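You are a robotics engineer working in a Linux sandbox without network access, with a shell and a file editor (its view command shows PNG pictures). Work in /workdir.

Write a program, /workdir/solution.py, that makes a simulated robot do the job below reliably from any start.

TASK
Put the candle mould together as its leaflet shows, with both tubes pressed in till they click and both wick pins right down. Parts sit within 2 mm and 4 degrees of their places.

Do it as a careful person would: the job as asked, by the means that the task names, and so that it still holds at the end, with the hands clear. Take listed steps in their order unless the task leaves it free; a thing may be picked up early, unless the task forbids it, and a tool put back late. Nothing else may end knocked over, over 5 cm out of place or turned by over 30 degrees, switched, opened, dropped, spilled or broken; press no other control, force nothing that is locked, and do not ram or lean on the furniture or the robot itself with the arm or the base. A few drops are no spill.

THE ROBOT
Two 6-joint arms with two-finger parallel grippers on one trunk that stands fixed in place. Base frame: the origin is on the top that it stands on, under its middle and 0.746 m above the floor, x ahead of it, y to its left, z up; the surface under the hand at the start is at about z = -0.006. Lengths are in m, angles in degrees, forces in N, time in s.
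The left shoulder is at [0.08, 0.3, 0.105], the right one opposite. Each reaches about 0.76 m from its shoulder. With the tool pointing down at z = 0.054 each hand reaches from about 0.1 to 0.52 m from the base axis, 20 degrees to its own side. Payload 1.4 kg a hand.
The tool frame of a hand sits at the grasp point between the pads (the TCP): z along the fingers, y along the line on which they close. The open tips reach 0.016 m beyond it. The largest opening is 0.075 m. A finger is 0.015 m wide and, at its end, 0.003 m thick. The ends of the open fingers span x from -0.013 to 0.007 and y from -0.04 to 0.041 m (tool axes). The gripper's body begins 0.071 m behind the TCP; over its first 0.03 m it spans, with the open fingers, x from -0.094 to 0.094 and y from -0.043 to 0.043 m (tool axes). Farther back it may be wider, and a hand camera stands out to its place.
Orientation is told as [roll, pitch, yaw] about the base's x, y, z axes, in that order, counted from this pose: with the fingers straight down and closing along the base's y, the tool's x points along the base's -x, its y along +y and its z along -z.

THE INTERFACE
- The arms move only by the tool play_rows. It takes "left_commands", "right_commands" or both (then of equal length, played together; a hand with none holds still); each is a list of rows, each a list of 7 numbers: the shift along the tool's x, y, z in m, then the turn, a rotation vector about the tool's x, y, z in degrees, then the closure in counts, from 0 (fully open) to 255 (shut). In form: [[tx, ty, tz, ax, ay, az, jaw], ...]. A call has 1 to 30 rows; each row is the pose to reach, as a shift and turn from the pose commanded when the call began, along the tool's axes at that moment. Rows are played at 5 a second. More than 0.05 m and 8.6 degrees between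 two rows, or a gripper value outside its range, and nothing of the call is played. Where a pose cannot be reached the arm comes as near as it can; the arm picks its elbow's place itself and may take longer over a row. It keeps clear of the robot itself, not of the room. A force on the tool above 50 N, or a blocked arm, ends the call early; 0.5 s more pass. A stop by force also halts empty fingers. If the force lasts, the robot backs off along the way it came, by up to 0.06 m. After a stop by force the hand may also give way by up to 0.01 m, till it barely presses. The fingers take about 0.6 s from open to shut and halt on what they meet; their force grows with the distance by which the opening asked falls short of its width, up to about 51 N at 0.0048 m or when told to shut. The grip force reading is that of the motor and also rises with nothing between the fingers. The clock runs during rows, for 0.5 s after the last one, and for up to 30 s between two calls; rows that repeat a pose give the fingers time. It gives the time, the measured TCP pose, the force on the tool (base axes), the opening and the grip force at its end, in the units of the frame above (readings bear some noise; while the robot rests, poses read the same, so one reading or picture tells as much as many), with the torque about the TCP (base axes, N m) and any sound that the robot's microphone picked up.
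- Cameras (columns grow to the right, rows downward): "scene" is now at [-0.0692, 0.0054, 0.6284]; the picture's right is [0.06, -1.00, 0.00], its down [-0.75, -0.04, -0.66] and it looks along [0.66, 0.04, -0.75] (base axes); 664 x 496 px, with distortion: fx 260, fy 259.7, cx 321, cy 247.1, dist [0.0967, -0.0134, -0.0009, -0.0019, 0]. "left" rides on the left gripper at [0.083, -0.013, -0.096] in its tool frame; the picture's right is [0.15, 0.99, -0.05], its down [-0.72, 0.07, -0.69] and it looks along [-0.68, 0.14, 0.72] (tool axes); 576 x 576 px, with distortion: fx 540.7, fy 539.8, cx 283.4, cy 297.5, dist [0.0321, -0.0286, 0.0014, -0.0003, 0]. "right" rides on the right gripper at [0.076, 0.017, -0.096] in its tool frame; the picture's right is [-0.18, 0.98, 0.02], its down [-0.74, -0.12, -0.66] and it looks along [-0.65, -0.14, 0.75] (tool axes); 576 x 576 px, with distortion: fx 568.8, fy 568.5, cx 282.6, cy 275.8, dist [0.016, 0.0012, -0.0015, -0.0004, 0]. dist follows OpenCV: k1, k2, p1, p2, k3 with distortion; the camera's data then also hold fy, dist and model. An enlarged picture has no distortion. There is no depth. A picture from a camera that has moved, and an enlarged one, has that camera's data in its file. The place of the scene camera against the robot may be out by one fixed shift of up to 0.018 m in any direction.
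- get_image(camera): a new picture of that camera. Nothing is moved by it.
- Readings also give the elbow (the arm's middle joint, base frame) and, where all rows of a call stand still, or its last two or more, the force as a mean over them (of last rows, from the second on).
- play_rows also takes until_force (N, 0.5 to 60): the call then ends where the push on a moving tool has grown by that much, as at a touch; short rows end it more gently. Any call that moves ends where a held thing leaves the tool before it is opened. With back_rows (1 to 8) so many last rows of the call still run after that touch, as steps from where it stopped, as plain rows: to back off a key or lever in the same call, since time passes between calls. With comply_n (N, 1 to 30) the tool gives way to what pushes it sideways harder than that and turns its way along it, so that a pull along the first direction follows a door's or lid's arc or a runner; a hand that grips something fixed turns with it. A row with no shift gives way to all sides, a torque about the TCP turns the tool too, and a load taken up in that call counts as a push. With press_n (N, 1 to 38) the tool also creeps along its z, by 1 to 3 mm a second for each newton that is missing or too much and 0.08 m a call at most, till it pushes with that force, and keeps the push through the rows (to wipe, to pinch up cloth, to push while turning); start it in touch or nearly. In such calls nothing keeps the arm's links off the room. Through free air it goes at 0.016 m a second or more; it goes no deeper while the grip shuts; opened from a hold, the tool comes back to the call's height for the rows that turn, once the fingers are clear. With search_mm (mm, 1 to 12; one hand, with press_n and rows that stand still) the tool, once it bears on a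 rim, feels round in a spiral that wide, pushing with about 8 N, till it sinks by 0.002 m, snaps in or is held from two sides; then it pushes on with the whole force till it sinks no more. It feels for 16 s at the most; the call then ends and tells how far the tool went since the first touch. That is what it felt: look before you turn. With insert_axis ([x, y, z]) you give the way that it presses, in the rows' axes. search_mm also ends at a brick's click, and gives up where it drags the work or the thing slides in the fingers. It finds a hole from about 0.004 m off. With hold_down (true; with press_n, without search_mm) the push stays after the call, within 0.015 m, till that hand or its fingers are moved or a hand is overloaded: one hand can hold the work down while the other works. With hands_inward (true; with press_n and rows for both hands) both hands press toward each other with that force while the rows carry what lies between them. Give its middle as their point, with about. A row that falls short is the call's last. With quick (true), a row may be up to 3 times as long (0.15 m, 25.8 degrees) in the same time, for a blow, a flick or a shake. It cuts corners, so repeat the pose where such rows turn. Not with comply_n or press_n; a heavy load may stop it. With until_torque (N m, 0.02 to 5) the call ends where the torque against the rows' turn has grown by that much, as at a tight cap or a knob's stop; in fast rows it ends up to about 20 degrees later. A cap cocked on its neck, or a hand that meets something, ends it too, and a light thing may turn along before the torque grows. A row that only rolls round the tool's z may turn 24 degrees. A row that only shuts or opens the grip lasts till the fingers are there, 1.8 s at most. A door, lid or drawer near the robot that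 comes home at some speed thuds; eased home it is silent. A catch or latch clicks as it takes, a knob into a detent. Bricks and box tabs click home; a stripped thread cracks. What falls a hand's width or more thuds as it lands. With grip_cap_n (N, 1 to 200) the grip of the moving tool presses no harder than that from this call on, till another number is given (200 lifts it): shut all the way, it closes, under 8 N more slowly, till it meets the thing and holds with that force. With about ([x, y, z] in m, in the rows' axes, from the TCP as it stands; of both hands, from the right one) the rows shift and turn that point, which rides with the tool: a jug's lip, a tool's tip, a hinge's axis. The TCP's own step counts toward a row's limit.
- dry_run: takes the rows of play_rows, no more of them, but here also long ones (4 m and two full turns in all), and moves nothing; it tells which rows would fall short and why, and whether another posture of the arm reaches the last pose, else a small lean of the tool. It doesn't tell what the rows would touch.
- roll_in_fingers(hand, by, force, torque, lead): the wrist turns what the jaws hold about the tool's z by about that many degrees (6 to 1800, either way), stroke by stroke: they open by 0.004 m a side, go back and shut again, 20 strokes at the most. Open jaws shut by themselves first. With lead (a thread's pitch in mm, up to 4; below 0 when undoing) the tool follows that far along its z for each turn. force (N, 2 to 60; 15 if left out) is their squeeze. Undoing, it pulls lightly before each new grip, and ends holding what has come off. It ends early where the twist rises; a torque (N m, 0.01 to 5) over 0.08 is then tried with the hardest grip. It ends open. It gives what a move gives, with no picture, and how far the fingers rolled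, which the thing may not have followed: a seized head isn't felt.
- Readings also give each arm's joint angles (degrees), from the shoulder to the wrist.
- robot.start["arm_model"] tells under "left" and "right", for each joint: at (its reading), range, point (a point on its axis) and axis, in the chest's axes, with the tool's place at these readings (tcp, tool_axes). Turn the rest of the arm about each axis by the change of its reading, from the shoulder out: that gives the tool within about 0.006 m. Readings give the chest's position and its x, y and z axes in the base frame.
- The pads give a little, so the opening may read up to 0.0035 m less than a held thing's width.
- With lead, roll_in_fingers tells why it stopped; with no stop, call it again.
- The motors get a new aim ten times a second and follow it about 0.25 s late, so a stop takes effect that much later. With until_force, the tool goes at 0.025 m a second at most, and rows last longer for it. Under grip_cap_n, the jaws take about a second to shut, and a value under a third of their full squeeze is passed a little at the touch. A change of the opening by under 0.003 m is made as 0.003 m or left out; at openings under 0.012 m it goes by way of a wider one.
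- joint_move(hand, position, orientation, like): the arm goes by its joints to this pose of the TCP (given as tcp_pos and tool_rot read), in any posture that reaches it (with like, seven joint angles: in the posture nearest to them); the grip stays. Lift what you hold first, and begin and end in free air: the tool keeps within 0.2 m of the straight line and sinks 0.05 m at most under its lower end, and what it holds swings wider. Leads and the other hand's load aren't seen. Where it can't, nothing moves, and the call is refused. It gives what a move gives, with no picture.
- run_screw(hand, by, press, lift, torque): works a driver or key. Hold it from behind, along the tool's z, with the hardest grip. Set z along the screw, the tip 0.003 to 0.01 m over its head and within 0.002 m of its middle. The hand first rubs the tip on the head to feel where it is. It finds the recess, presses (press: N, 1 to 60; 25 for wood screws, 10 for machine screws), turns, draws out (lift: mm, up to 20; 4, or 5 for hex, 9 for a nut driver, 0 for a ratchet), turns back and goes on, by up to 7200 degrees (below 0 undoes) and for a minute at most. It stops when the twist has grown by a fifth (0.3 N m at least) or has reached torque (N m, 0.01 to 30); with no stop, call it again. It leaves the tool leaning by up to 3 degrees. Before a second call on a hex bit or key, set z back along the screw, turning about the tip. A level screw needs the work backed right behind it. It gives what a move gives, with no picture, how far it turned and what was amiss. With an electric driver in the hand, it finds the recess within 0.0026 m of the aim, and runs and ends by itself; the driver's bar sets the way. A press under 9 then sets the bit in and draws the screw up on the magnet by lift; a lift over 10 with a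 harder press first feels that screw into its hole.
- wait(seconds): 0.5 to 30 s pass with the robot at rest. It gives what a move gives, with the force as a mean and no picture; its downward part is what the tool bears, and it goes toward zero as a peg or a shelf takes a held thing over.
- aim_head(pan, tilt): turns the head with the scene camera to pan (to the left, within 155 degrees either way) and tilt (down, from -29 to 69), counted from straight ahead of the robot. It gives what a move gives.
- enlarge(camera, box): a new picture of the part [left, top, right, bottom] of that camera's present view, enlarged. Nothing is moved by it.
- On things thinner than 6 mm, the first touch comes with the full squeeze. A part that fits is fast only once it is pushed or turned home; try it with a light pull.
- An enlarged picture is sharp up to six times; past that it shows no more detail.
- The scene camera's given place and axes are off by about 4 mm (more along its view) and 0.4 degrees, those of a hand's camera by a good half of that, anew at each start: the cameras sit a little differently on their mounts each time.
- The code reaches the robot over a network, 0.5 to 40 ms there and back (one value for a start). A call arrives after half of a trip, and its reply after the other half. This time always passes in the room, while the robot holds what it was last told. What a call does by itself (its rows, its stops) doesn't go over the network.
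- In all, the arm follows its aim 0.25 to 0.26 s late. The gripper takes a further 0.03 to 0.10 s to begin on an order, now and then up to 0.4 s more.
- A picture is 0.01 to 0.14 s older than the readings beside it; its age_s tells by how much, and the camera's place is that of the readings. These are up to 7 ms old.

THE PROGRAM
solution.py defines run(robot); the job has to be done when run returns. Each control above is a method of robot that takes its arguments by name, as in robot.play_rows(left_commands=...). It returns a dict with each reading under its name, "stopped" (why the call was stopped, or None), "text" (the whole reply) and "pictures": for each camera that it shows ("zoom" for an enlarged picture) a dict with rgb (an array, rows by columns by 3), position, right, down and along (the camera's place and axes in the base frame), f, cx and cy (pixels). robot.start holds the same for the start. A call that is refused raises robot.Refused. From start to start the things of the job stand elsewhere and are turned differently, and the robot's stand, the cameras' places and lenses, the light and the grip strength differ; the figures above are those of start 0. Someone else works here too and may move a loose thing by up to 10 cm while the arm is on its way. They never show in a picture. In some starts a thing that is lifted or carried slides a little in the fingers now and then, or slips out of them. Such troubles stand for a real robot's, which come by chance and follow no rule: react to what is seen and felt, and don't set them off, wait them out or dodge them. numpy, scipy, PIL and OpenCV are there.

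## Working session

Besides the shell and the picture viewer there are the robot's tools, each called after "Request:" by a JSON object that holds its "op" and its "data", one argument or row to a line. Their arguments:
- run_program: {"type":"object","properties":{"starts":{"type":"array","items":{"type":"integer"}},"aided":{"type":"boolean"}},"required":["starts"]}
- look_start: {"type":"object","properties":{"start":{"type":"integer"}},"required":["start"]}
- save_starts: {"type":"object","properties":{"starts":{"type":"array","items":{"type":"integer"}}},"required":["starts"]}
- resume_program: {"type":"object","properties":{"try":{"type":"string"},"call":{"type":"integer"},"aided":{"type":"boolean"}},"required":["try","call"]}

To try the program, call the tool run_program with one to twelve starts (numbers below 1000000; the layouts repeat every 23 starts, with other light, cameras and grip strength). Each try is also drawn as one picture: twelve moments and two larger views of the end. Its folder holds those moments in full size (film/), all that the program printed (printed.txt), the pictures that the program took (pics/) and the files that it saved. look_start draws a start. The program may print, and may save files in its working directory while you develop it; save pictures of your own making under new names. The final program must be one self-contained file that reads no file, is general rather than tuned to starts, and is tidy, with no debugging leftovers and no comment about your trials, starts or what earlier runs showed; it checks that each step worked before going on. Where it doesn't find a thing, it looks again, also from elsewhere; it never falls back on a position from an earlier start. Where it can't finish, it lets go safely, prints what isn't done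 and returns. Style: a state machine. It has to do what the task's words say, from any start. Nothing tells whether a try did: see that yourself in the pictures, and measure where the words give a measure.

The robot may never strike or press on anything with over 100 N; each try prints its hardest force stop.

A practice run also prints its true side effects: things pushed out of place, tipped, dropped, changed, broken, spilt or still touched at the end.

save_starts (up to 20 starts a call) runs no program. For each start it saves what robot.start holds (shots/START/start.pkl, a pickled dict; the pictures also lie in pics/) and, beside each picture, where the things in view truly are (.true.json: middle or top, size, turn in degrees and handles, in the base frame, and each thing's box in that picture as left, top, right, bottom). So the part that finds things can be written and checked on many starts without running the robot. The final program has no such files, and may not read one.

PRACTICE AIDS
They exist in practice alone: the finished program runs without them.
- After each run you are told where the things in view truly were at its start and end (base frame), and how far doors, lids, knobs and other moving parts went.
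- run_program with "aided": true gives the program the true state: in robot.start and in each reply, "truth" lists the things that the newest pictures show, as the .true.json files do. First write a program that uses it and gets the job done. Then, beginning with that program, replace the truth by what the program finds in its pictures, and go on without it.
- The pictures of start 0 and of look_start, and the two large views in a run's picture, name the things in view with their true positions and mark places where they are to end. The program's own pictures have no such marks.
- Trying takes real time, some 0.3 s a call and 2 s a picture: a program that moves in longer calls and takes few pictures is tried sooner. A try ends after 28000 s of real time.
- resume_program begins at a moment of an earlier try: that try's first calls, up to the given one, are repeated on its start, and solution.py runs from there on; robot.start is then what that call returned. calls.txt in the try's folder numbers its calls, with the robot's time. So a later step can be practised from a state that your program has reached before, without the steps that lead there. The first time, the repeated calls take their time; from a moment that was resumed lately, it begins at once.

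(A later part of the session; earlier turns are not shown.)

View /workdir/v/a.jpg

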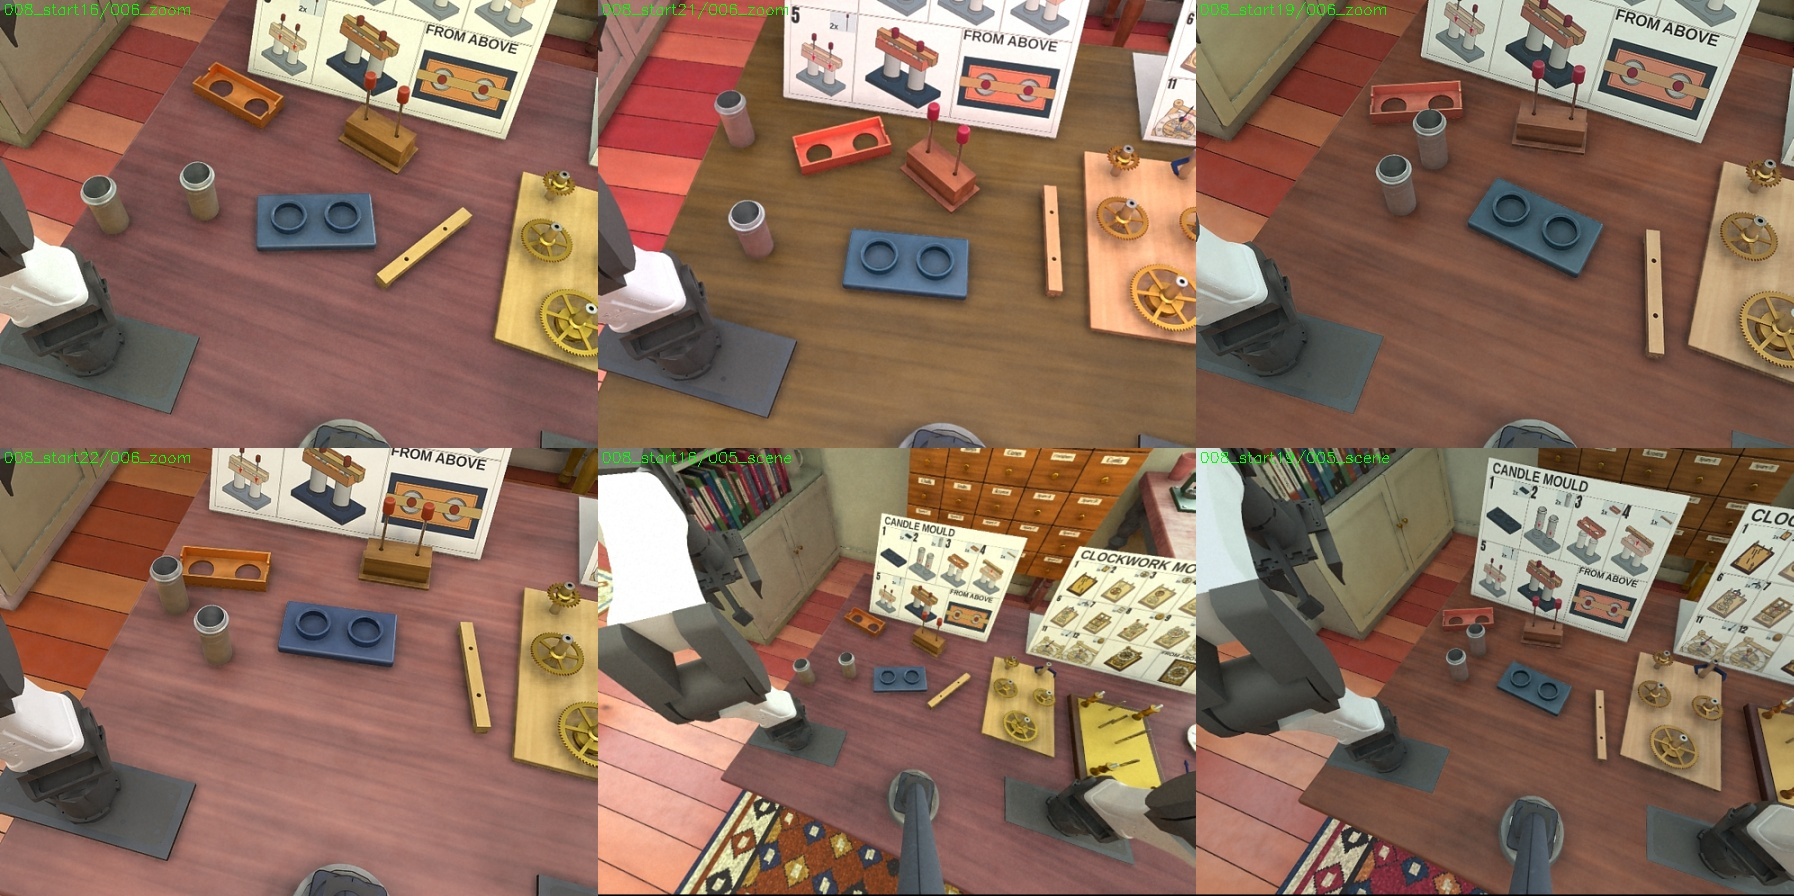

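```bash
cd /workdir && ls -la . src && cat build.sh && cat src/a_geom.py src/b_shape.py src/b2_models.py
```

```text
.:
total 5972
drwxr-xr-x  8 agent agent    4096 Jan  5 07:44 .
drwxr-xr-x 22 root  root     4096 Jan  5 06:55 ..
-rwxr-xr-x  1 agent agent     276 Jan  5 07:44 build.sh
-rw-r--r--  1 agent agent 5985149 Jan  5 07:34 handerr.pkl
-rw-r--r--  1 agent agent     458 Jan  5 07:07 mont.py
drwxr-xr-x  2 agent agent    4096 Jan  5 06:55 pics
drwxr-xr-x 14 agent agent    4096 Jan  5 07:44 runs
drwxr-xr-x 42 agent agent    4096 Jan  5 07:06 shots
-rw-r--r--  1 agent agent     747 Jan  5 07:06 show.py
-rw-r--r--  1 agent agent    1114 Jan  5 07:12 show2.py
-rw-r--r--  1 agent agent   34626 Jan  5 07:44 solution.py
drwxr-xr-x  2 agent agent    4096 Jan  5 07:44 src
drwxr-xr-x  3 agent agent    4096 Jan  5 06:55 start0
-rw-r--r--  1 agent agent    3170 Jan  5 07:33 t_dims.py
-rw-r--r--  1 agent agent    1096 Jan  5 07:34 t_err.py
-rw-r--r--  1 agent agent    2487 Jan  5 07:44 t_geo.py
-rw-r--r--  1 agent agent     923 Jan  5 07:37 t_hand0.py
-rw-r--r--  1 agent agent    1416 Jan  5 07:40 t_hand1.py
-rw-r--r--  1 agent agent    1313 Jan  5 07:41 t_hand2.py
-rw-r--r--  1 agent agent     540 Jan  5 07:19 t_reach.py
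-rw-r--r--  1 agent agent     618 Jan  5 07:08 tile.py
drwxr-xr-x  2 agent agent    4096 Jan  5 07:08 v
-rw-r--r--  1 agent agent     716 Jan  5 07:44 x_over.py

src:
total 80
drwxr-xr-x 2 agent agent  4096 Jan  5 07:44 .
drwxr-xr-x 8 agent agent  4096 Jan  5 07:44 ..
-rw-r--r-- 1 agent agent  2142 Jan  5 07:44 a_geom.py
-rw-r--r-- 1 agent agent  4732 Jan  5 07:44 b2_models.py
-rw-r--r-- 1 agent agent  3073 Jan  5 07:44 b_shape.py
-rw-r--r-- 1 agent agent 14971 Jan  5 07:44 c_vision.py
-rw-r--r-- 1 agent agent  8992 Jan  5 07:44 d_arm.py
-rw-r--r-- 1 agent agent  1165 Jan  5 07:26 dev_draw.py
-rw-r--r-- 1 agent agent  2435 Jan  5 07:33 dev_models.py
-rw-r--r-- 1 agent agent 13222 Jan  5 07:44 dev_vision_old.py
-rw-r--r-- 1 agent agent  1975 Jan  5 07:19 kin0.py
#!/bin/bash
# usage: build.sh [extra files appended]
cd /workdir
cat src/a_geom.py src/b_shape.py src/b2_models.py src/c_vision.py src/d_arm.py $(ls src/e_*.py src/f_*.py src/g_*.py 2>/dev/null) "$@" > solution.py
python3 -c "import ast;ast.parse(open('solution.py').read())"
import functools
import itertools

import cv2
import numpy as np
from scipy.spatial import ConvexHull
from scipy.spatial.transform import Rotation

X, Y, Z = np.eye(3)
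FINGERS_DOWN = np.diag([-1.0, 1.0, -1.0])


# --------------------------------------------------------------------------
# Poses: 4 x 4 matrices, in millimetres; angles in degrees
# --------------------------------------------------------------------------

def unit(v):
    v = np.asarray(v, float)
    return v / (np.linalg.norm(v, axis=-1, keepdims=True) + 1e-12)


def length(v):
    return float(np.linalg.norm(v))


def turn(vector):
    """The rotation matrix of a rotation vector."""
    return cv2.Rodrigues(np.radians(np.asarray(vector, float)))[0]


def turn_of(R):
    """The rotation vector of a rotation matrix."""
    return Rotation.from_matrix(R[:3, :3]).as_rotvec(degrees=True)


def pose(R=np.eye(3), p=(0, 0, 0)):
    T = np.eye(4)
    T[:3, :3], T[:3, 3] = R, p
    return T


def inverse(T):
    return pose(T[:3, :3].T, -T[:3, :3].T @ T[:3, 3])


def apply(T, points):
    return np.asarray(points, float) @ T[:3, :3].T + T[:3, 3]


def shifted(T, shift):
    return pose(T[:3, :3], T[:3, 3] + shift)


def turned(T, vector, about=None):
    """T turned by a rotation vector about a point (its own origin if none is given)."""
    about = T[:3, 3] if about is None else about
    R = turn(vector)
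    return pose(R, about - R @ about) @ T


def blend(A, B, share):
    """The pose that lies this share of the way from A to B."""
    return shifted(turned(A, share * turn_of(B @ inverse(A))), share * (B[:3, 3] - A[:3, 3]))


def apart(A, B):
    """The distance and the angle between two poses."""
    return length(A[:3, 3] - B[:3, 3]), length(turn_of(A @ inverse(B)))


def swing(a, b):
    """The least rotation vector that takes direction a to direction b."""
    axis = np.cross(a, b)
    return unit(axis) * np.degrees(np.arctan2(length(axis), np.dot(a, b)))


def bearing(v):
    return float(np.degrees(np.arctan2(v[1], v[0])))


def heading(angle):
    return turn(Z * angle)[:, 0]


def flat(v):
    return np.asarray(v, float) * (1, 1, 0)


# --------------------------------------------------------------------------
# Models of the parts: edges to look for, solids that hide and obstruct
# --------------------------------------------------------------------------

def box_solid(low, high, rounding=0.0):
    middle = (np.array(low) + high) / 2
    half = (np.array(high) - low) / 2 - rounding

    def distance(p):
        d = np.abs(p - middle) - half
        return np.linalg.norm(np.maximum(d, 0), axis=-1) + np.minimum(d.max(-1), 0) - rounding
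    return distance


def rod_solid(x, radius, z0, z1, rounding=0.0):
    def distance(p):
        a = np.hypot(p[..., 0] - x, p[..., 1]) - radius + rounding
        b = np.abs(p[..., 2] - (z0 + z1) / 2) - (z1 - z0) / 2 + rounding
        outside = np.hypot(np.maximum(a, 0), np.maximum(b, 0))
        return outside + np.minimum(np.maximum(a, b), 0) - rounding
    return distance


def hull_solid(corners):
    faces = np.unique(ConvexHull(np.reshape(corners, (-1, 3))).equations.round(6), axis=0)
    return lambda p: (p @ faces[:, :3].T + faces[:, 3]).max(-1)


class Shape:
    """Each edge sample is a row: point, tangent, and the signed radius of a rounded edge,
    whose outline lies that far from the point, square to the line of sight."""

    SPACING = 3.0

    def __init__(self, low, high):
        self.low, self.high = np.array(low, float), np.array(high, float)
        self.edges = np.zeros((0, 7))
        self.solids, self.hollows = [], []

    def add(self, points, tangents, rounding):
        for radius in {rounding, -rounding}:
            rows = np.column_stack([points, tangents, np.full(len(points), radius)])
            self.edges = np.vstack([self.edges, rows])

    def line(self, a, b, rounding=0.0, spacing=SPACING):
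        a, b = np.array(a, float), np.array(b, float)
        n = max(1, round(length(b - a) / spacing))
        shares = (np.arange(n)[:, None] + 0.5) / n
        self.add(a + shares * (b - a), np.tile(unit(b - a), (n, 1)), rounding)

    def path(self, *corners):
        for a, b in zip(corners, corners[1:]):
            self.line(a, b, spacing=2.0)

    def circle(self, x, z, radius, rounding=0.0, n=36):
        out = np.array([heading(a) for a in np.arange(n) * 360 / n])
        self.add(out * radius + (x, 0, z), np.cross(Z, out), rounding)

    def box(self, low, high, rounding=0.0):
        self.solids.append(box_solid(low, high, rounding))
        corners = itertools.product(*zip(np.add(low, rounding), np.subtract(high, rounding)))
        for a, b in itertools.combinations(corners, 2):
            if np.count_nonzero(np.subtract(a, b)) == 1:
                self.line(a, b, rounding)

    def rod(self, x, radius, z0, z1, rounding=0.0, spacing=SPACING):
        self.solids.append(rod_solid(x, radius, z0, z1, rounding))
        self.line((x, 0, z0 + rounding), (x, 0, z1 - rounding), radius, spacing)

    def distance(self, p):
        d = np.min([solid(p) for solid in self.solids], axis=0)
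        for hollow in self.hollows:
            d = np.maximum(d, -hollow(p))
        return d


# Nominal measures of the kit. All parts share one size factor, which is measured.
PITCH = 34.0                      # from the middle of foot, pan and bridge to each hole
FOOT_TOP, SOCKET_TOP = 14.0, 26.0
TUBE_TOP, COLLAR_TOP = 81.0, 74.0
PAN_TOP, NOTCH = 21.7, 14.5
BRIDGE_TOP, BRIDGE_UNDERSIDE = 17.9, 6.0
PIN_TOP, KNOB = 120.0, 99.9


def foot_shape():
    s = Shape((-75, -40, 0), (75, 40, SOCKET_TOP))
    s.box((-74.9, -39.8, 0), (74.9, 39.8, FOOT_TOP + 0.1), 4.0)
    for x in (-PITCH, PITCH):
        s.rod(x, 22.6, FOOT_TOP, 25.0)
        s.hollows += [rod_solid(x, 18.2, FOOT_TOP, 40), rod_solid(x, 19.2, 24, 40)]
        for z, radius in ((FOOT_TOP + 0.1, 22.6), (25, 22.6), (24, 18.2), (FOOT_TOP + 0.1, 18.2)):
            s.circle(x, z, radius)
    return s


def tube_shape():
    s = Shape((-21, -21, 0), (21, 21, TUBE_TOP))
    s.rod(0, 18, 0, 77, spacing=2)
    s.rod(0, 20.85, 71, COLLAR_TOP)
    s.solids.append(rod_solid(0, 16.9, 0, TUBE_TOP))
    s.hollows.append(rod_solid(0, 15.7, TUBE_TOP - 3, 99))
    for z, radius in ((0, 18), (71, 20.85), (COLLAR_TOP, 20.85), (COLLAR_TOP, 18),
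                      (TUBE_TOP, 16.9), (TUBE_TOP, 15.7)):
        s.circle(0, z, radius)
    return s


def pan_shape():
    s = Shape((-64, -28, 0), (64, 28, PAN_TOP))
    s.solids.append(box_solid(s.low, s.high))
    s.hollows += [box_solid((-61, -25, 4), (61, 25, 40)),
                  box_solid((-70, -8.5, NOTCH), (70, 8.5, 40)),
                  box_solid((-70, -10.4, 19.9), (70, 10.4, 40))]
    for a in (-1, 1):
        s.hollows.append(rod_solid(a * PITCH, 18.4, -9, 9))
        for x, y, z in ((64, 28, 0), (61, 25, 4)):
            s.circle(a * PITCH, z, 18.4)
            for level in (z, PAN_TOP):
                s.line((-x, a * y, level), (x, a * y, level))
            end = ((0, z), (y, z), (y, PAN_TOP), (10.4, PAN_TOP), (8.5, 19.9), (8.5, NOTCH),
                   (0, NOTCH))
            for b in (-1, 1):
                s.path(*[(a * x, b * across, up) for across, up in end])
    return s


def bridge_shape():
    s = Shape((-76, -8, 0), (76, 8, BRIDGE_TOP))
    s.solids.append(box_solid(s.low, s.high))
    s.hollows += [box_solid((-64.5, -20, -9), (64.5, 20, BRIDGE_UNDERSIDE)),
                  box_solid((-66.3, -20, -9), (66.3, 20, 3))]
    side = ((0, BRIDGE_TOP), (76, BRIDGE_TOP), (76, 0), (66.3, 0), (64.5, 3),
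            (64.5, BRIDGE_UNDERSIDE), (0, BRIDGE_UNDERSIDE))
    for a in (-1, 1):
        for z in (BRIDGE_UNDERSIDE, BRIDGE_TOP):
            s.circle(a * PITCH, z, 2.45, n=20)
        for z in (0, BRIDGE_TOP):
            s.line((a * 76, -8, z), (a * 76, 8, z), spacing=1.5)
        for b in (-1, 1):
            s.path(*[(a * x, b * 8, z) for x, z in side])
    return s


def pin_shape():
    s = Shape((-7.3, -7.3, 0), (7.3, 7.3, PIN_TOP))
    s.rod(0, 1.8, 0, KNOB, spacing=1.5)
    s.rod(0, 7.3, KNOB, PIN_TOP, 2.3, spacing=1)
    for z in (KNOB + 2.3, PIN_TOP - 2.3):
        s.circle(0, z, 5.0, 2.3)
    return s


def block_shape():
    s = Shape((-50, -28, 0), (50, 28, 40))
    s.box((-49.8, -27.8, 0), (49.8, 27.8, 6.2), 1.0)
    s.box((-45, -20, 6.2), (45, 20, 39.8))
    return s


def block_of(low, high):
    s = Shape(low, high)
    s.box(low, high)
    return s


def fingers_shape(opening):
    """The outline of the fingers as the hand's own camera sees it, in the tool's axes."""
    s = Shape((-92, -43, -80), (4, 43, -71))
    s.solids.append(box_solid(s.low, s.high))
    back = ((2.7, 14.8), (4.85, 2.5), (7.6, -12.5), (13.95, -27.5), (20.2, -42.5), (23.8, -52.5))
    for y in (-opening / 2, opening / 2):
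        s.line((-6.8, y, 14.8), (-42, y, -32.5), spacing=1.5)
        s.line((-6.8, y, 14.8), (5.7, y, 14.8), spacing=1)
        s.line((5.7, y, 14.8), (5.7, y + np.sign(y) * 2.7, 14.8), spacing=0.5)
        s.path(*[(5.7, y + np.sign(y) * thickness, z) for thickness, z in back])
    return s


def hand_shape(opening, camera):
    """Fingers, gripper body and camera, in the tool's axes."""
    s = Shape((-96, -66, -195), (110, 66, 16))
    sections = ((15.5, -7.5, 3), (-12, -33, 8), (-36, -56, 18), (-54, -94, 25), (-71, -94, 25))
    for side in (-1, 1):
        rings = np.array([[(x, side * (opening / 2 + y), z) for x in (6.5, far) for y in (0, thick)]
                          for z, far, thick in sections])
        s.solids += [hull_solid(rings[:2]), hull_solid(rings[1:])]
        for corner in range(4):
            s.path(*rings[:, corner])
    s.box((-94, -43, -95), (6, 43, -68))
    s.rod(-44, 30, -195, -95)
    s.box(camera - 19, camera + 19, 14)
    return s


SHAPES = {"foot": foot_shape(), "tube": tube_shape(), "pan": pan_shape(),
          "bridge": bridge_shape(), "block": block_shape(), "pin": pin_shape()}
```

```bash
cd /workdir && cat src/c_vision.py src/d_arm.py
```

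```text
# --------------------------------------------------------------------------
# Vision: fitting the models' edges to pictures
# --------------------------------------------------------------------------

class Body:
    """Something with a pose: a part, a hand, or the head (which has no shape)."""

    def __init__(self, kind, T, shape=None, size=1.0):
        self.kind, self.T, self.shape, self.size = kind, T, shape, size
        self.riders = []

    def at(self, T):
        return Body(self.kind, T, self.shape, self.size)

    def move(self, T):
        """Takes this pose, and the parts that are built onto it go along."""
        for rider in self.riders:
            rider.T = T @ np.linalg.inv(self.T) @ rider.T
        self.T = T

    def point(self, p):
        return apply(self.T, np.multiply(p, self.size))

    def middle(self):
        return self.point((self.shape.low + self.shape.high) / 2)

    def corners(self):
        return self.point(list(itertools.product(*zip(self.shape.low, self.shape.high))))

    def distance(self, points):
        return self.shape.distance(apply(inverse(self.T), points) / self.size) * self.size

    def balls(self):
        edges = self.shape.edges[::3]
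        return self.point(edges[:, :3]), np.abs(edges[:, 6]) * self.size

    def height(self):
        """How far its lowest point is over the table."""
        centres, radii = self.balls()
        return float((centres[:, 2] - radii).min())

    def gap(self, other):
        """About how far it is from another body."""
        a, b = self.corners(), other.corners()
        rough = length(np.maximum(np.maximum(a.min(0) - b.max(0), b.min(0) - a.max(0)), 0))
        if rough > 40:
            return rough
        return float(min((body.distance(centres) - radii).min() for body, (centres, radii)
                         in ((self, other.balls()), (other, self.balls()))))

    def hides(self, points, eye):
        """For each point, whether this body lies between it and the eye."""
        start = apply(inverse(self.T), points) / self.size
        ray = apply(inverse(self.T), eye) / self.size - start
        way = unit(ray) + 1e-9
        ends = np.array([self.shape.low - start, self.shape.high - start]) / way
        near = np.maximum(ends.min(0).max(1), 0)
        far = np.minimum(ends.max(0).min(1), np.linalg.norm(ray, axis=1) - 25)
        hidden = far > near
        if hidden.any():
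            steps = near[hidden, None] + (far - near)[hidden, None] * np.linspace(0, 1, 40) ** 1.5
            samples = start[hidden, None] + steps[..., None] * way[hidden, None]
            hidden[hidden] = self.shape.distance(samples).min(1) < -0.15
        return hidden


def camera_pose(picture):
    axes = np.column_stack([picture["right"], picture["down"], picture["along"]])
    return pose(Rotation.from_matrix(axes).as_matrix(), np.multiply(picture["position"], 1000))


class View:
    """A picture without distortion, from a camera that is mounted on a carrier."""

    def __init__(self, picture, carrier, mount):
        self.carrier, self.mount = carrier, mount
        self.focal = np.array([picture["f"], picture.get("fy", picture["f"])])
        self.centre = np.array([picture["cx"], picture["cy"]])
        self.rgb = np.ascontiguousarray(picture["rgb"])
        if "dist" in picture:
            K = np.vstack([np.column_stack([np.diag(self.focal), self.centre]), Z])
            maps = cv2.initUndistortRectifyMap(K, np.array(picture["dist"], float), None, K,
                                               self.rgb.shape[1::-1], cv2.CV_32FC1)
            self.rgb = cv2.remap(self.rgb, *maps, cv2.INTER_CUBIC, borderMode=cv2.BORDER_REPLICATE)
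        self.extent = np.array(self.rgb.shape[1::-1])
        self.tone = np.log(cv2.GaussianBlur(self.rgb.astype(np.float32), (0, 0), 0.8) + 60)
        self.slopes = [cv2.Scharr(self.tone, -1, 1 - i, i) / 32 for i in (0, 1)]

    def camera(self):
        return self.carrier.T @ self.mount

    def project(self, points):
        p = apply(inverse(self.camera()), points)
        return p[..., :2] / np.maximum(p[..., 2:], 1.0) * self.focal + self.centre

    def ray(self, pixel):
        return self.camera()[:3, :3] @ unit([*((pixel - self.centre) / self.focal), 1])

    def on_level(self, pixel, z):
        eye, ray = self.camera()[:3, 3], self.ray(pixel)
        return eye + ray * (z - eye[2]) / ray[2]

    def inside(self, pixels, border=4):
        return ((pixels > border) & (pixels < self.extent - 1 - border)).all(-1)

    def from_above(self, point, half):
        """The picture as the camera would take it looking straight down, a pixel to a
        millimetre at the level of the point, which is in its middle."""
        camera = self.camera()
        x, y, z = point - camera[:3, 3]
        steps = np.arange(-half, half + 1.0)
        plane = point + steps[None, :, None] * X - steps[:, None, None] * Y
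        rgb = cv2.remap(self.rgb, self.project(plane).astype(np.float32), None, cv2.INTER_LINEAR)
        picture = {"rgb": rgb, "f": -z, "cx": half - x, "cy": half + y}
        return View(picture, Body("camera", pose(turn(X * 180), camera[:3, 3])), np.eye(4))

    def edge_field(self, shrink):
        """Edge strength times the cosine and the sine of twice the edge's direction."""
        gx, gy = self.slopes
        tensor = np.dstack([(gx * gx - gy * gy).sum(2), 2 * (gx * gy).sum(2)])
        tensor = cv2.GaussianBlur(tensor, (0, 0), 0.8)
        energy = np.linalg.norm(tensor, axis=2, keepdims=True)
        field = cv2.GaussianBlur(tensor / (energy + 0.03 ** 2), (0, 0), 0.7 * shrink)
        return field[::shrink, ::shrink]


def correlate(field, pixels, normals, n):
    """How well an outline (as complex numbers) meets an edge field at each shift up to n."""
    cells = np.rint(np.column_stack([pixels.real, pixels.imag])).astype(int)
    low, span = cells.min(0), np.ptp(cells, axis=0) + 1
    doubled = normals ** 2 / len(cells)
    stamp = np.zeros((*span[::-1], 2), np.float32)
    np.add.at(stamp, tuple((cells - low).T[::-1]), np.column_stack([doubled.real, doubled.imag]))
    window = cv2.warpAffine(field, np.column_stack([np.eye(2), n - low]), (span + 2 * n).tolist())
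    return cv2.matchTemplate(window, stamp, cv2.TM_CCORR)


def peaks(scores, count):
    """The highest local maxima of such a map, as (score, shift as a complex number)."""
    scores, n = scores.astype(np.float32), len(scores) // 2
    rows, columns = np.nonzero(scores >= cv2.dilate(scores, np.ones((7, 7))))
    order = np.argsort(-scores[rows, columns])[:count]
    return [(float(scores[r, c]), complex(c - n, r - n))
            for r, c in zip(rows[order], columns[order])]


def sample(image, pixels):
    grid = pixels.reshape(len(pixels), -1, 2).astype(np.float32)
    values = cv2.remap(image, grid, None, cv2.INTER_LINEAR)
    return values.reshape(*pixels.shape[:-1], -1)


class Outline:
    """The edge samples of one body that one view should show, and the edges found near them."""

    def __init__(self, view, body, others=(), border=4):
        self.view, self.body = view, body
        eye = view.camera()[:3, 3]
        edges = body.shape.edges
        sight = edges[:, :3] - apply(inverse(body.T), eye) / body.size
        across = np.cross(edges[:, 3:6], unit(sight))
        points = edges[:, :3] + unit(across) * edges[:, 6:]
        keep = np.linalg.norm(across, axis=1) > 0.2
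        keep &= view.inside(view.project(body.point(points)), border)
        for other in [body] + [b for b in others if b is not body]:
            if keep.any():
                keep[keep] = ~other.hides(body.point(points[keep]), eye)
        self.points = points[keep]
        self.pixels = self.now()
        ahead = view.project(body.point(self.points + 0.1 * edges[keep, 3:6]))
        self.along = unit(ahead - self.pixels)
        self.normals = self.along[:, ::-1] * (1, -1)
        self.offsets = self.strengths = np.zeros((len(self.points), 1))

    def now(self):
        return self.view.project(self.body.point(self.points))

    def search(self, reach):
        """Notes the clearest edges within reach pixels of each sample, along its normal."""
        if not len(self.points):
            return self
        steps = np.arange(-reach - 1, reach + 2.0)
        grid = (self.pixels[:, None, None] + steps[:, None, None] * self.normals[:, None, None]
                + np.linspace(-2.4, 2.4, 5)[:, None] * self.along[:, None, None])
        gx, gy = (sample(slope, grid).mean(2) for slope in self.view.slopes)
        across, along = (np.linalg.norm(gx * d[:, :1, None] + gy * d[:, 1:, None], axis=2)
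                         for d in (self.normals, self.along))
        before, here, after = across[:, :-2], across[:, 1:-1], across[:, 2:]
        clear = np.maximum(here - 1.5 * along[:, 1:-1], 0) * ((here > before) & (here >= after))
        offsets = steps[1:-1] + (after - before) / np.maximum(2 * (2 * here - before - after), 1e-6)
        best = np.argsort(-clear, axis=1)[:, :6]
        clear = np.take_along_axis(clear, best, 1)
        self.offsets = np.where(clear > 0, np.take_along_axis(offsets, best, 1), 0)
        self.strengths = clear ** 2 / (clear ** 2 + 0.012 ** 2)
        return self

    def misses(self, spread):
        """How far each sample is from its likeliest edge, and the weight of that match."""
        moved = ((self.now() - self.pixels) * self.normals).sum(1)
        miss = self.offsets - moved[:, None]
        weight = self.strengths * np.exp(-0.5 * (miss / spread) ** 2)
        rows, best = np.arange(len(miss)), weight.argmax(1)
        return miss[rows, best], weight[rows, best]

    def pull(self):
        """The samples in the room, and how each one's pixel follows it along its normal."""
        points, camera = self.body.point(self.points), self.view.camera()
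        p = apply(inverse(camera), points)
        n = self.normals * self.view.focal / p[:, 2:]
        return points, np.column_stack([n, -(n * p[:, :2]).sum(1) / p[:, 2]]) @ camera[:3, :3].T

    def support(self):
        """The share of the samples that lie on an edge."""
        return float(self.misses(1.2)[1].sum() / (len(self.points) + 10))


class Fit:
    """Moves bodies and camera carriers, each within its leeway, till the outlines meet the
    pictures' edges. A leeway is the likely error in shift and in turn, in the room's axes."""

    def __init__(self, pairs, leeways, others=()):
        self.pairs, self.others = pairs, others
        self.free = list(leeways)
        self.priors = [body.T for body in self.free]
        spreads = [np.broadcast_to(s, 3) for pair in leeways.values() for s in pair]
        self.stiffness = 1 / np.concatenate(spreads) ** 2

    def drift(self):
        return np.concatenate([[*(body.T[:3, 3] - T[:3, 3]), *turn_of(body.T @ inverse(T))]
                               for body, T in zip(self.free, self.priors)])

    def step(self, outlines, spread):
        H, g = np.diag(self.stiffness), -self.stiffness * self.drift()
        for outline in outlines:
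            miss, weight = outline.misses(spread)
            points, pull = outline.pull()
            J = np.zeros((len(points), len(g)))
            for i, body in enumerate(self.free):
                sign = (outline.body in [body] + body.riders) - (body is outline.view.carrier)
                if not sign:
                    continue
                lever = np.radians(np.cross(points - body.T[:3, 3], pull))
                J[:, 6 * i:6 * i + 6] = sign * np.hstack([pull, lever])
            weight = weight / (1.5 * min(spread, 6)) ** 2
            H, g = H + J.T * weight @ J, g + J.T @ (weight * miss)
        for body, d in zip(self.free, np.linalg.solve(H, g).reshape(-1, 6)):
            body.move(shifted(turned(body.T, d[3:]), d[:3]))

    def outlines(self, border=4):
        return [Outline(view, body, self.others, border) for view, body in self.pairs]

    def refine(self, spreads=(4, 2.8, 2)):
        for stage in (spreads, (1.5, 1.1, 0.9)):
            outlines = [o.search(int(2.5 * stage[0] + 1)) for o in self.outlines()]
            for spread in np.repeat(stage, 3):
                self.step(outlines, spread)
        self.support = {(o.view, o.body): o.support() for o in outlines}
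        self.count = {(o.view, o.body): len(o.points) for o in outlines}
        return np.average(list(self.support.values()), weights=np.add(list(self.count.values()), 1))

    def guesses(self, view, bodies, reach, twist, zoom, count):
        """Slides, twists and zooms these bodies' outlines as one over a picture, and yields
        them drawn to each of the best places."""
        outlines = [Outline(view, body, self.others, -reach / 2) for body in bodies]
        pixels = np.vstack([o.pixels for o in outlines]) @ (1, 1j)
        if len(pixels) < 10:
            return
        normals = np.vstack([o.normals for o in outlines]) @ (1, 1j)
        shrink = 3 if reach > 45 else 2
        n, field = int(reach / shrink) + 1, view.edge_field(shrink)
        middle, found = pixels.mean(), []
        stride = 2.2 * shrink / np.abs(pixels - middle).max()
        grids = [np.arange(-round(r / stride), round(r / stride) + 1) * stride
                 for r in (zoom, np.radians(twist))]
        squares = np.linspace(-1, 1, 2 * n + 1) ** 2
        for grow, angle in itertools.product(*grids):
            moved = middle + (pixels - middle) * np.exp(grow + 1j * angle)
            scores = correlate(field, moved / shrink, normals * np.exp(1j * angle), n)
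            scores -= 0.02 * (squares[:, None] + squares)
            found += [(score, moved + shift * shrink) for score, shift in peaks(scores, count)]
        taken = []
        for _, moved in sorted(found, key=lambda f: -f[0]):
            if len(taken) < count and all(np.abs(moved - t).mean() > 3 * shrink for t in taken):
                taken.append(moved)
                wanted = ((moved - pixels) * normals.conj()).real[:, None]
                cuts = np.cumsum([len(o.points) for o in outlines])
                for o, part in zip(outlines, np.split(wanted, cuts)):
                    o.offsets, o.strengths = part, np.ones_like(part)
                yield outlines

    def acquire(self, view, bodies, reach, twist=0.0, zoom=0.0, count=3):
        """Like refine, from the best of several rough matches in one view."""
        start = [body.T for body in self.free]
        best = (-1.0, start)
        for outlines in self.guesses(view, bodies, reach, twist, zoom, count):
            self.place(start)
            for _ in range(4):
                self.step(outlines, 1000)
            score = self.refine() - 0.001 * (self.stiffness * self.drift() ** 2).sum()
            best = max(best, (score, [body.T for body in self.free]), key=lambda b: b[0])
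        self.place(best[1])
        return self.refine((1.5,))

    def place(self, poses):
        for body, T in zip(self.free, poses):
            body.move(T)


# --------------------------------------------------------------------------
# The robot
# --------------------------------------------------------------------------

class Setback(Exception):
    """A step did not go as planned; the job takes stock and tries again."""


class Link:
    """Calls the robot and keeps its newest readings."""

    def __init__(self, robot):
        self.robot, self.start = robot, robot.start
        self.reading = robot.start
        self.clicks = 0

    def call(self, control, **arguments):
        try:
            reply = getattr(self.robot, control)(**arguments)
        except self.robot.Refused as refusal:
            raise Setback(f"{control} was refused: {refusal}") from refusal
        if "left_tcp_pos" in reply:
            self.reading = reply
            self.clicks += "click" in reply["text"]
        return reply

    def view(self, camera, carrier, mount, points=None, margin=0.0):
        """A new picture; enlarged to show these points and a margin (mm) round them."""
        if points is None:
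            return View(self.call("get_image", camera=camera)["pictures"][camera], carrier, mount)
        lens = self.start["pictures"][camera]
        extent = np.array(lens["rgb"].shape[1::-1])
        p = apply(inverse(carrier.T @ mount), points)
        depth = np.maximum(p[:, 2:], 20)
        slopes = p[:, :2] / depth
        r2 = np.minimum((slopes ** 2).sum(1, keepdims=True), 2)
        k1, k2 = lens.get("dist", (0, 0))[:2]
        pixels = slopes * (1 + k1 * r2 + k2 * r2 ** 2) * lens["f"] + (lens["cx"], lens["cy"])
        span = np.ptp(pixels, axis=0) + 2 * margin * lens["f"] / depth.mean()
        half = extent / 2 * np.clip((span / extent).max(), 1 / 6, 1)
        middle = np.clip((pixels.min(0) + pixels.max(0)) / 2, half, extent - half)
        box = np.rint([*(middle - half), *(middle + half)]).astype(int).tolist()
        return View(self.call("enlarge", camera=camera, box=box)["pictures"]["zoom"], carrier, mount)


class Arm:
    """One arm. Its poses are true poses in the room: the joint readings are corrected by
    offsets, and the base by a shift, which are learnt from the hand camera's pictures."""

    JOINTS = [0, 1, 3, 4, 5, 6]
    WIDEST = 75.0

    def __init__(self, link, side):
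        self.link, self.side = link, side
        model = {key: np.array(value, float) for key, value in link.start["arm_model"][side].items()}
        chest = pose(np.transpose(link.start["chest axes"]),
                     np.multiply(link.start["chest position"], 1000))
        self.home, self.limits = model["at"][self.JOINTS], model["range"][self.JOINTS]
        self.pivots = apply(chest, model["point"][self.JOINTS] * 1000)
        self.axes = unit(model["axis"][self.JOINTS] @ chest[:3, :3].T)
        tool_axes = Rotation.from_matrix(model["tool_axes"].T).as_matrix()
        self.home_tool = chest @ pose(tool_axes, model["tcp"] * 1000)
        self.mount = inverse(self.read_pose()) @ camera_pose(link.start["pictures"][side])
        self.offsets, self.shift = np.zeros(6), np.zeros(3)
        self.sightings = []
        self.jaw = 0

    # Readings

    def read(self, name):
        return np.array(self.link.reading[f"{self.side}_{name}"], float)

    def read_pose(self):
        R = Rotation.from_euler("xyz", self.read("tool_rot"), degrees=True).as_matrix()
        return pose(R @ FINGERS_DOWN, self.read("tcp_pos") * 1000)

    def opening(self):
        return float(self.read("width")) * 1000

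    def joints(self):
        return self.solve(self.read_pose(), self.read("joint angles")[self.JOINTS])[0]

    # Kinematics

    def links(self, q):
        """How each link has moved from its place at the start."""
        moves = [np.eye(4)]
        for axis, pivot, angle in zip(self.axes, self.pivots, q - self.home):
            R = turn(axis * angle)
            moves.append(moves[-1] @ pose(R, pivot - R @ pivot))
        return np.array(moves[1:])

    def forward(self, q):
        """The tool's pose as it would be read, and its shift and turn per degree of each joint."""
        links = self.links(q)
        T = links[-1] @ self.home_tool
        axes = np.einsum("nij,nj->ni", links[:, :3, :3], self.axes)
        pivots = np.einsum("nij,nj->ni", links[:, :3, :3], self.pivots) + links[:, :3, 3]
        return T, np.hstack([np.radians(np.cross(axes, T[:3, 3] - pivots)), axes]).T

    def solve(self, goal, q):
        for _ in range(15):
            T, J = self.forward(q)
            error = np.concatenate([goal[:3, 3] - T[:3, 3], turn_of(goal @ inverse(T))])
            if length(error) < 0.01:
                return q, True
            step = np.linalg.solve(J.T @ J + 1e-4 * np.eye(6), J.T @ error)
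            q = q + step * min(1, 30 / np.abs(step).max())
        return q, False

    def tool(self, q=None):
        q = self.joints() if q is None else q
        return shifted(self.forward(q + self.offsets)[0], self.shift)

    def outward(self, point):
        return unit(flat(point - self.pivots[0] - self.shift))

    def posture(self, T):
        """The joint readings for a tool pose, and how far they stay from their limits."""
        q = self.home + (self.axes[0, 2] * bearing(self.outward(T[:3, 3])), 0, 20, 0, 0, 0)
        q, solved = self.solve(shifted(T, -self.shift), q)
        q = q - self.offsets
        room = np.minimum(q - self.limits[:, 0], self.limits[:, 1] - q).min()
        return q, room if solved else -90.0

    def leaning(self, T):
        """The posture for a tool pose, with the fingers leant outward as far as it needs."""
        axis = np.cross(self.outward(T[:3, 3]), Z)
        for lean in range(0, 50, 4):
            q, room = self.posture(turned(T, axis * lean))
            if room > 1.5:
                return q
        return None

    def hand(self, T, opening=None):
        opening = round(self.opening() if opening is None else opening)
        return Body("hand", T, cached_hand(opening, tuple(self.mount[:3, 3].round())))

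    def bodies(self, q=None, opening=None):
        """Hand, wrist and forearm."""
        q = self.joints() if q is None else q
        links = [shifted(T, self.shift) for T in self.links(q + self.offsets)]
        forearm = turn(swing(X, self.pivots[3] - self.pivots[2]))
        return [self.hand(links[5] @ self.home_tool, opening),
                Body("wrist", links[3] @ pose(p=self.pivots[4]), WRIST),
                Body("forearm", links[2] @ pose(forearm, self.pivots[2]), FOREARM)]

    def view(self, points=None, margin=0.0):
        return self.link.view(self.side, self.hand(self.tool()), self.mount, points, margin)

    # Motion

    def play(self, steps, **options):
        rows = [[*map(float, T[:3, 3] / 1000), *map(float, turn_of(T)), self.jaw] for T in steps]
        return self.link.call("play_rows", **{f"{self.side}_commands": rows}, **options)["stopped"]

    def follow(self, postures, stride=25.0, **options):
        """Goes through these postures in rows of at most stride mm. Gives why it stopped, if so."""
        track = [self.joints()]
        for goal in postures:
            start = track[-1]
            poses = [self.forward(start + s * (goal - start))[0] for s in np.linspace(0, 1, 9)]
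            shift, angle = 8 * np.max([apart(a, b) for a, b in zip(poses, poses[1:])], axis=0)
            n = int(1.3 * max(shift / stride, angle / min(7, stride / 2))) + 1
            shares = np.arange(1, n + 1) / n
            shares -= 0.3 * np.sin(2 * np.pi * shares) / (2 * np.pi)
            track += [start + s * (goal - start) for s in shares]
        for i in range(0, len(track) - 1, 30):
            here, *ahead = [self.forward(q)[0] for q in track[i:i + 31]]
            stopped = self.play([inverse(here) @ T for T in ahead], **options)
            if stopped:
                return stopped
        return None

    def glide(self, *goals, stride=10.0, **options):
        """Moves the tool along straight lines."""
        poses = [self.tool()]
        for goal in goals:
            n = int(apart(poses[-1], goal)[0] / 15) + 1
            poses += [blend(poses[-1], goal, (i + 1) / n) for i in range(n)]
        postures = [self.leaning(T) for T in poses[1:]]
        if any(q is None for q in postures):
            raise Setback(f"a pose is out of the {self.side} arm's reach")
        return self.follow(postures, stride, **options)

    def open_to(self, opening, **options):
        self.jaw = int(np.clip(round(255 * (1 - opening / self.WIDEST)), 0, 255))
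        self.play([np.eye(4)] * 3, **options)


WRIST = block_of((-75, -40, -38), (56, 40, 110))
FOREARM = block_of((0, -35, -35), (240, 35, 45))


@functools.lru_cache(maxsize=None)
def cached_hand(opening, camera):
    return hand_shape(opening, np.array(camera))


def aimed(azimuth, tilt, spin=0.0):
    """A tool orientation: fingers tilted from straight down toward an azimuth, then spun."""
    return turn(Z * azimuth) @ turn(-Y * tilt) @ FINGERS_DOWN @ turn(Z * spin)
```

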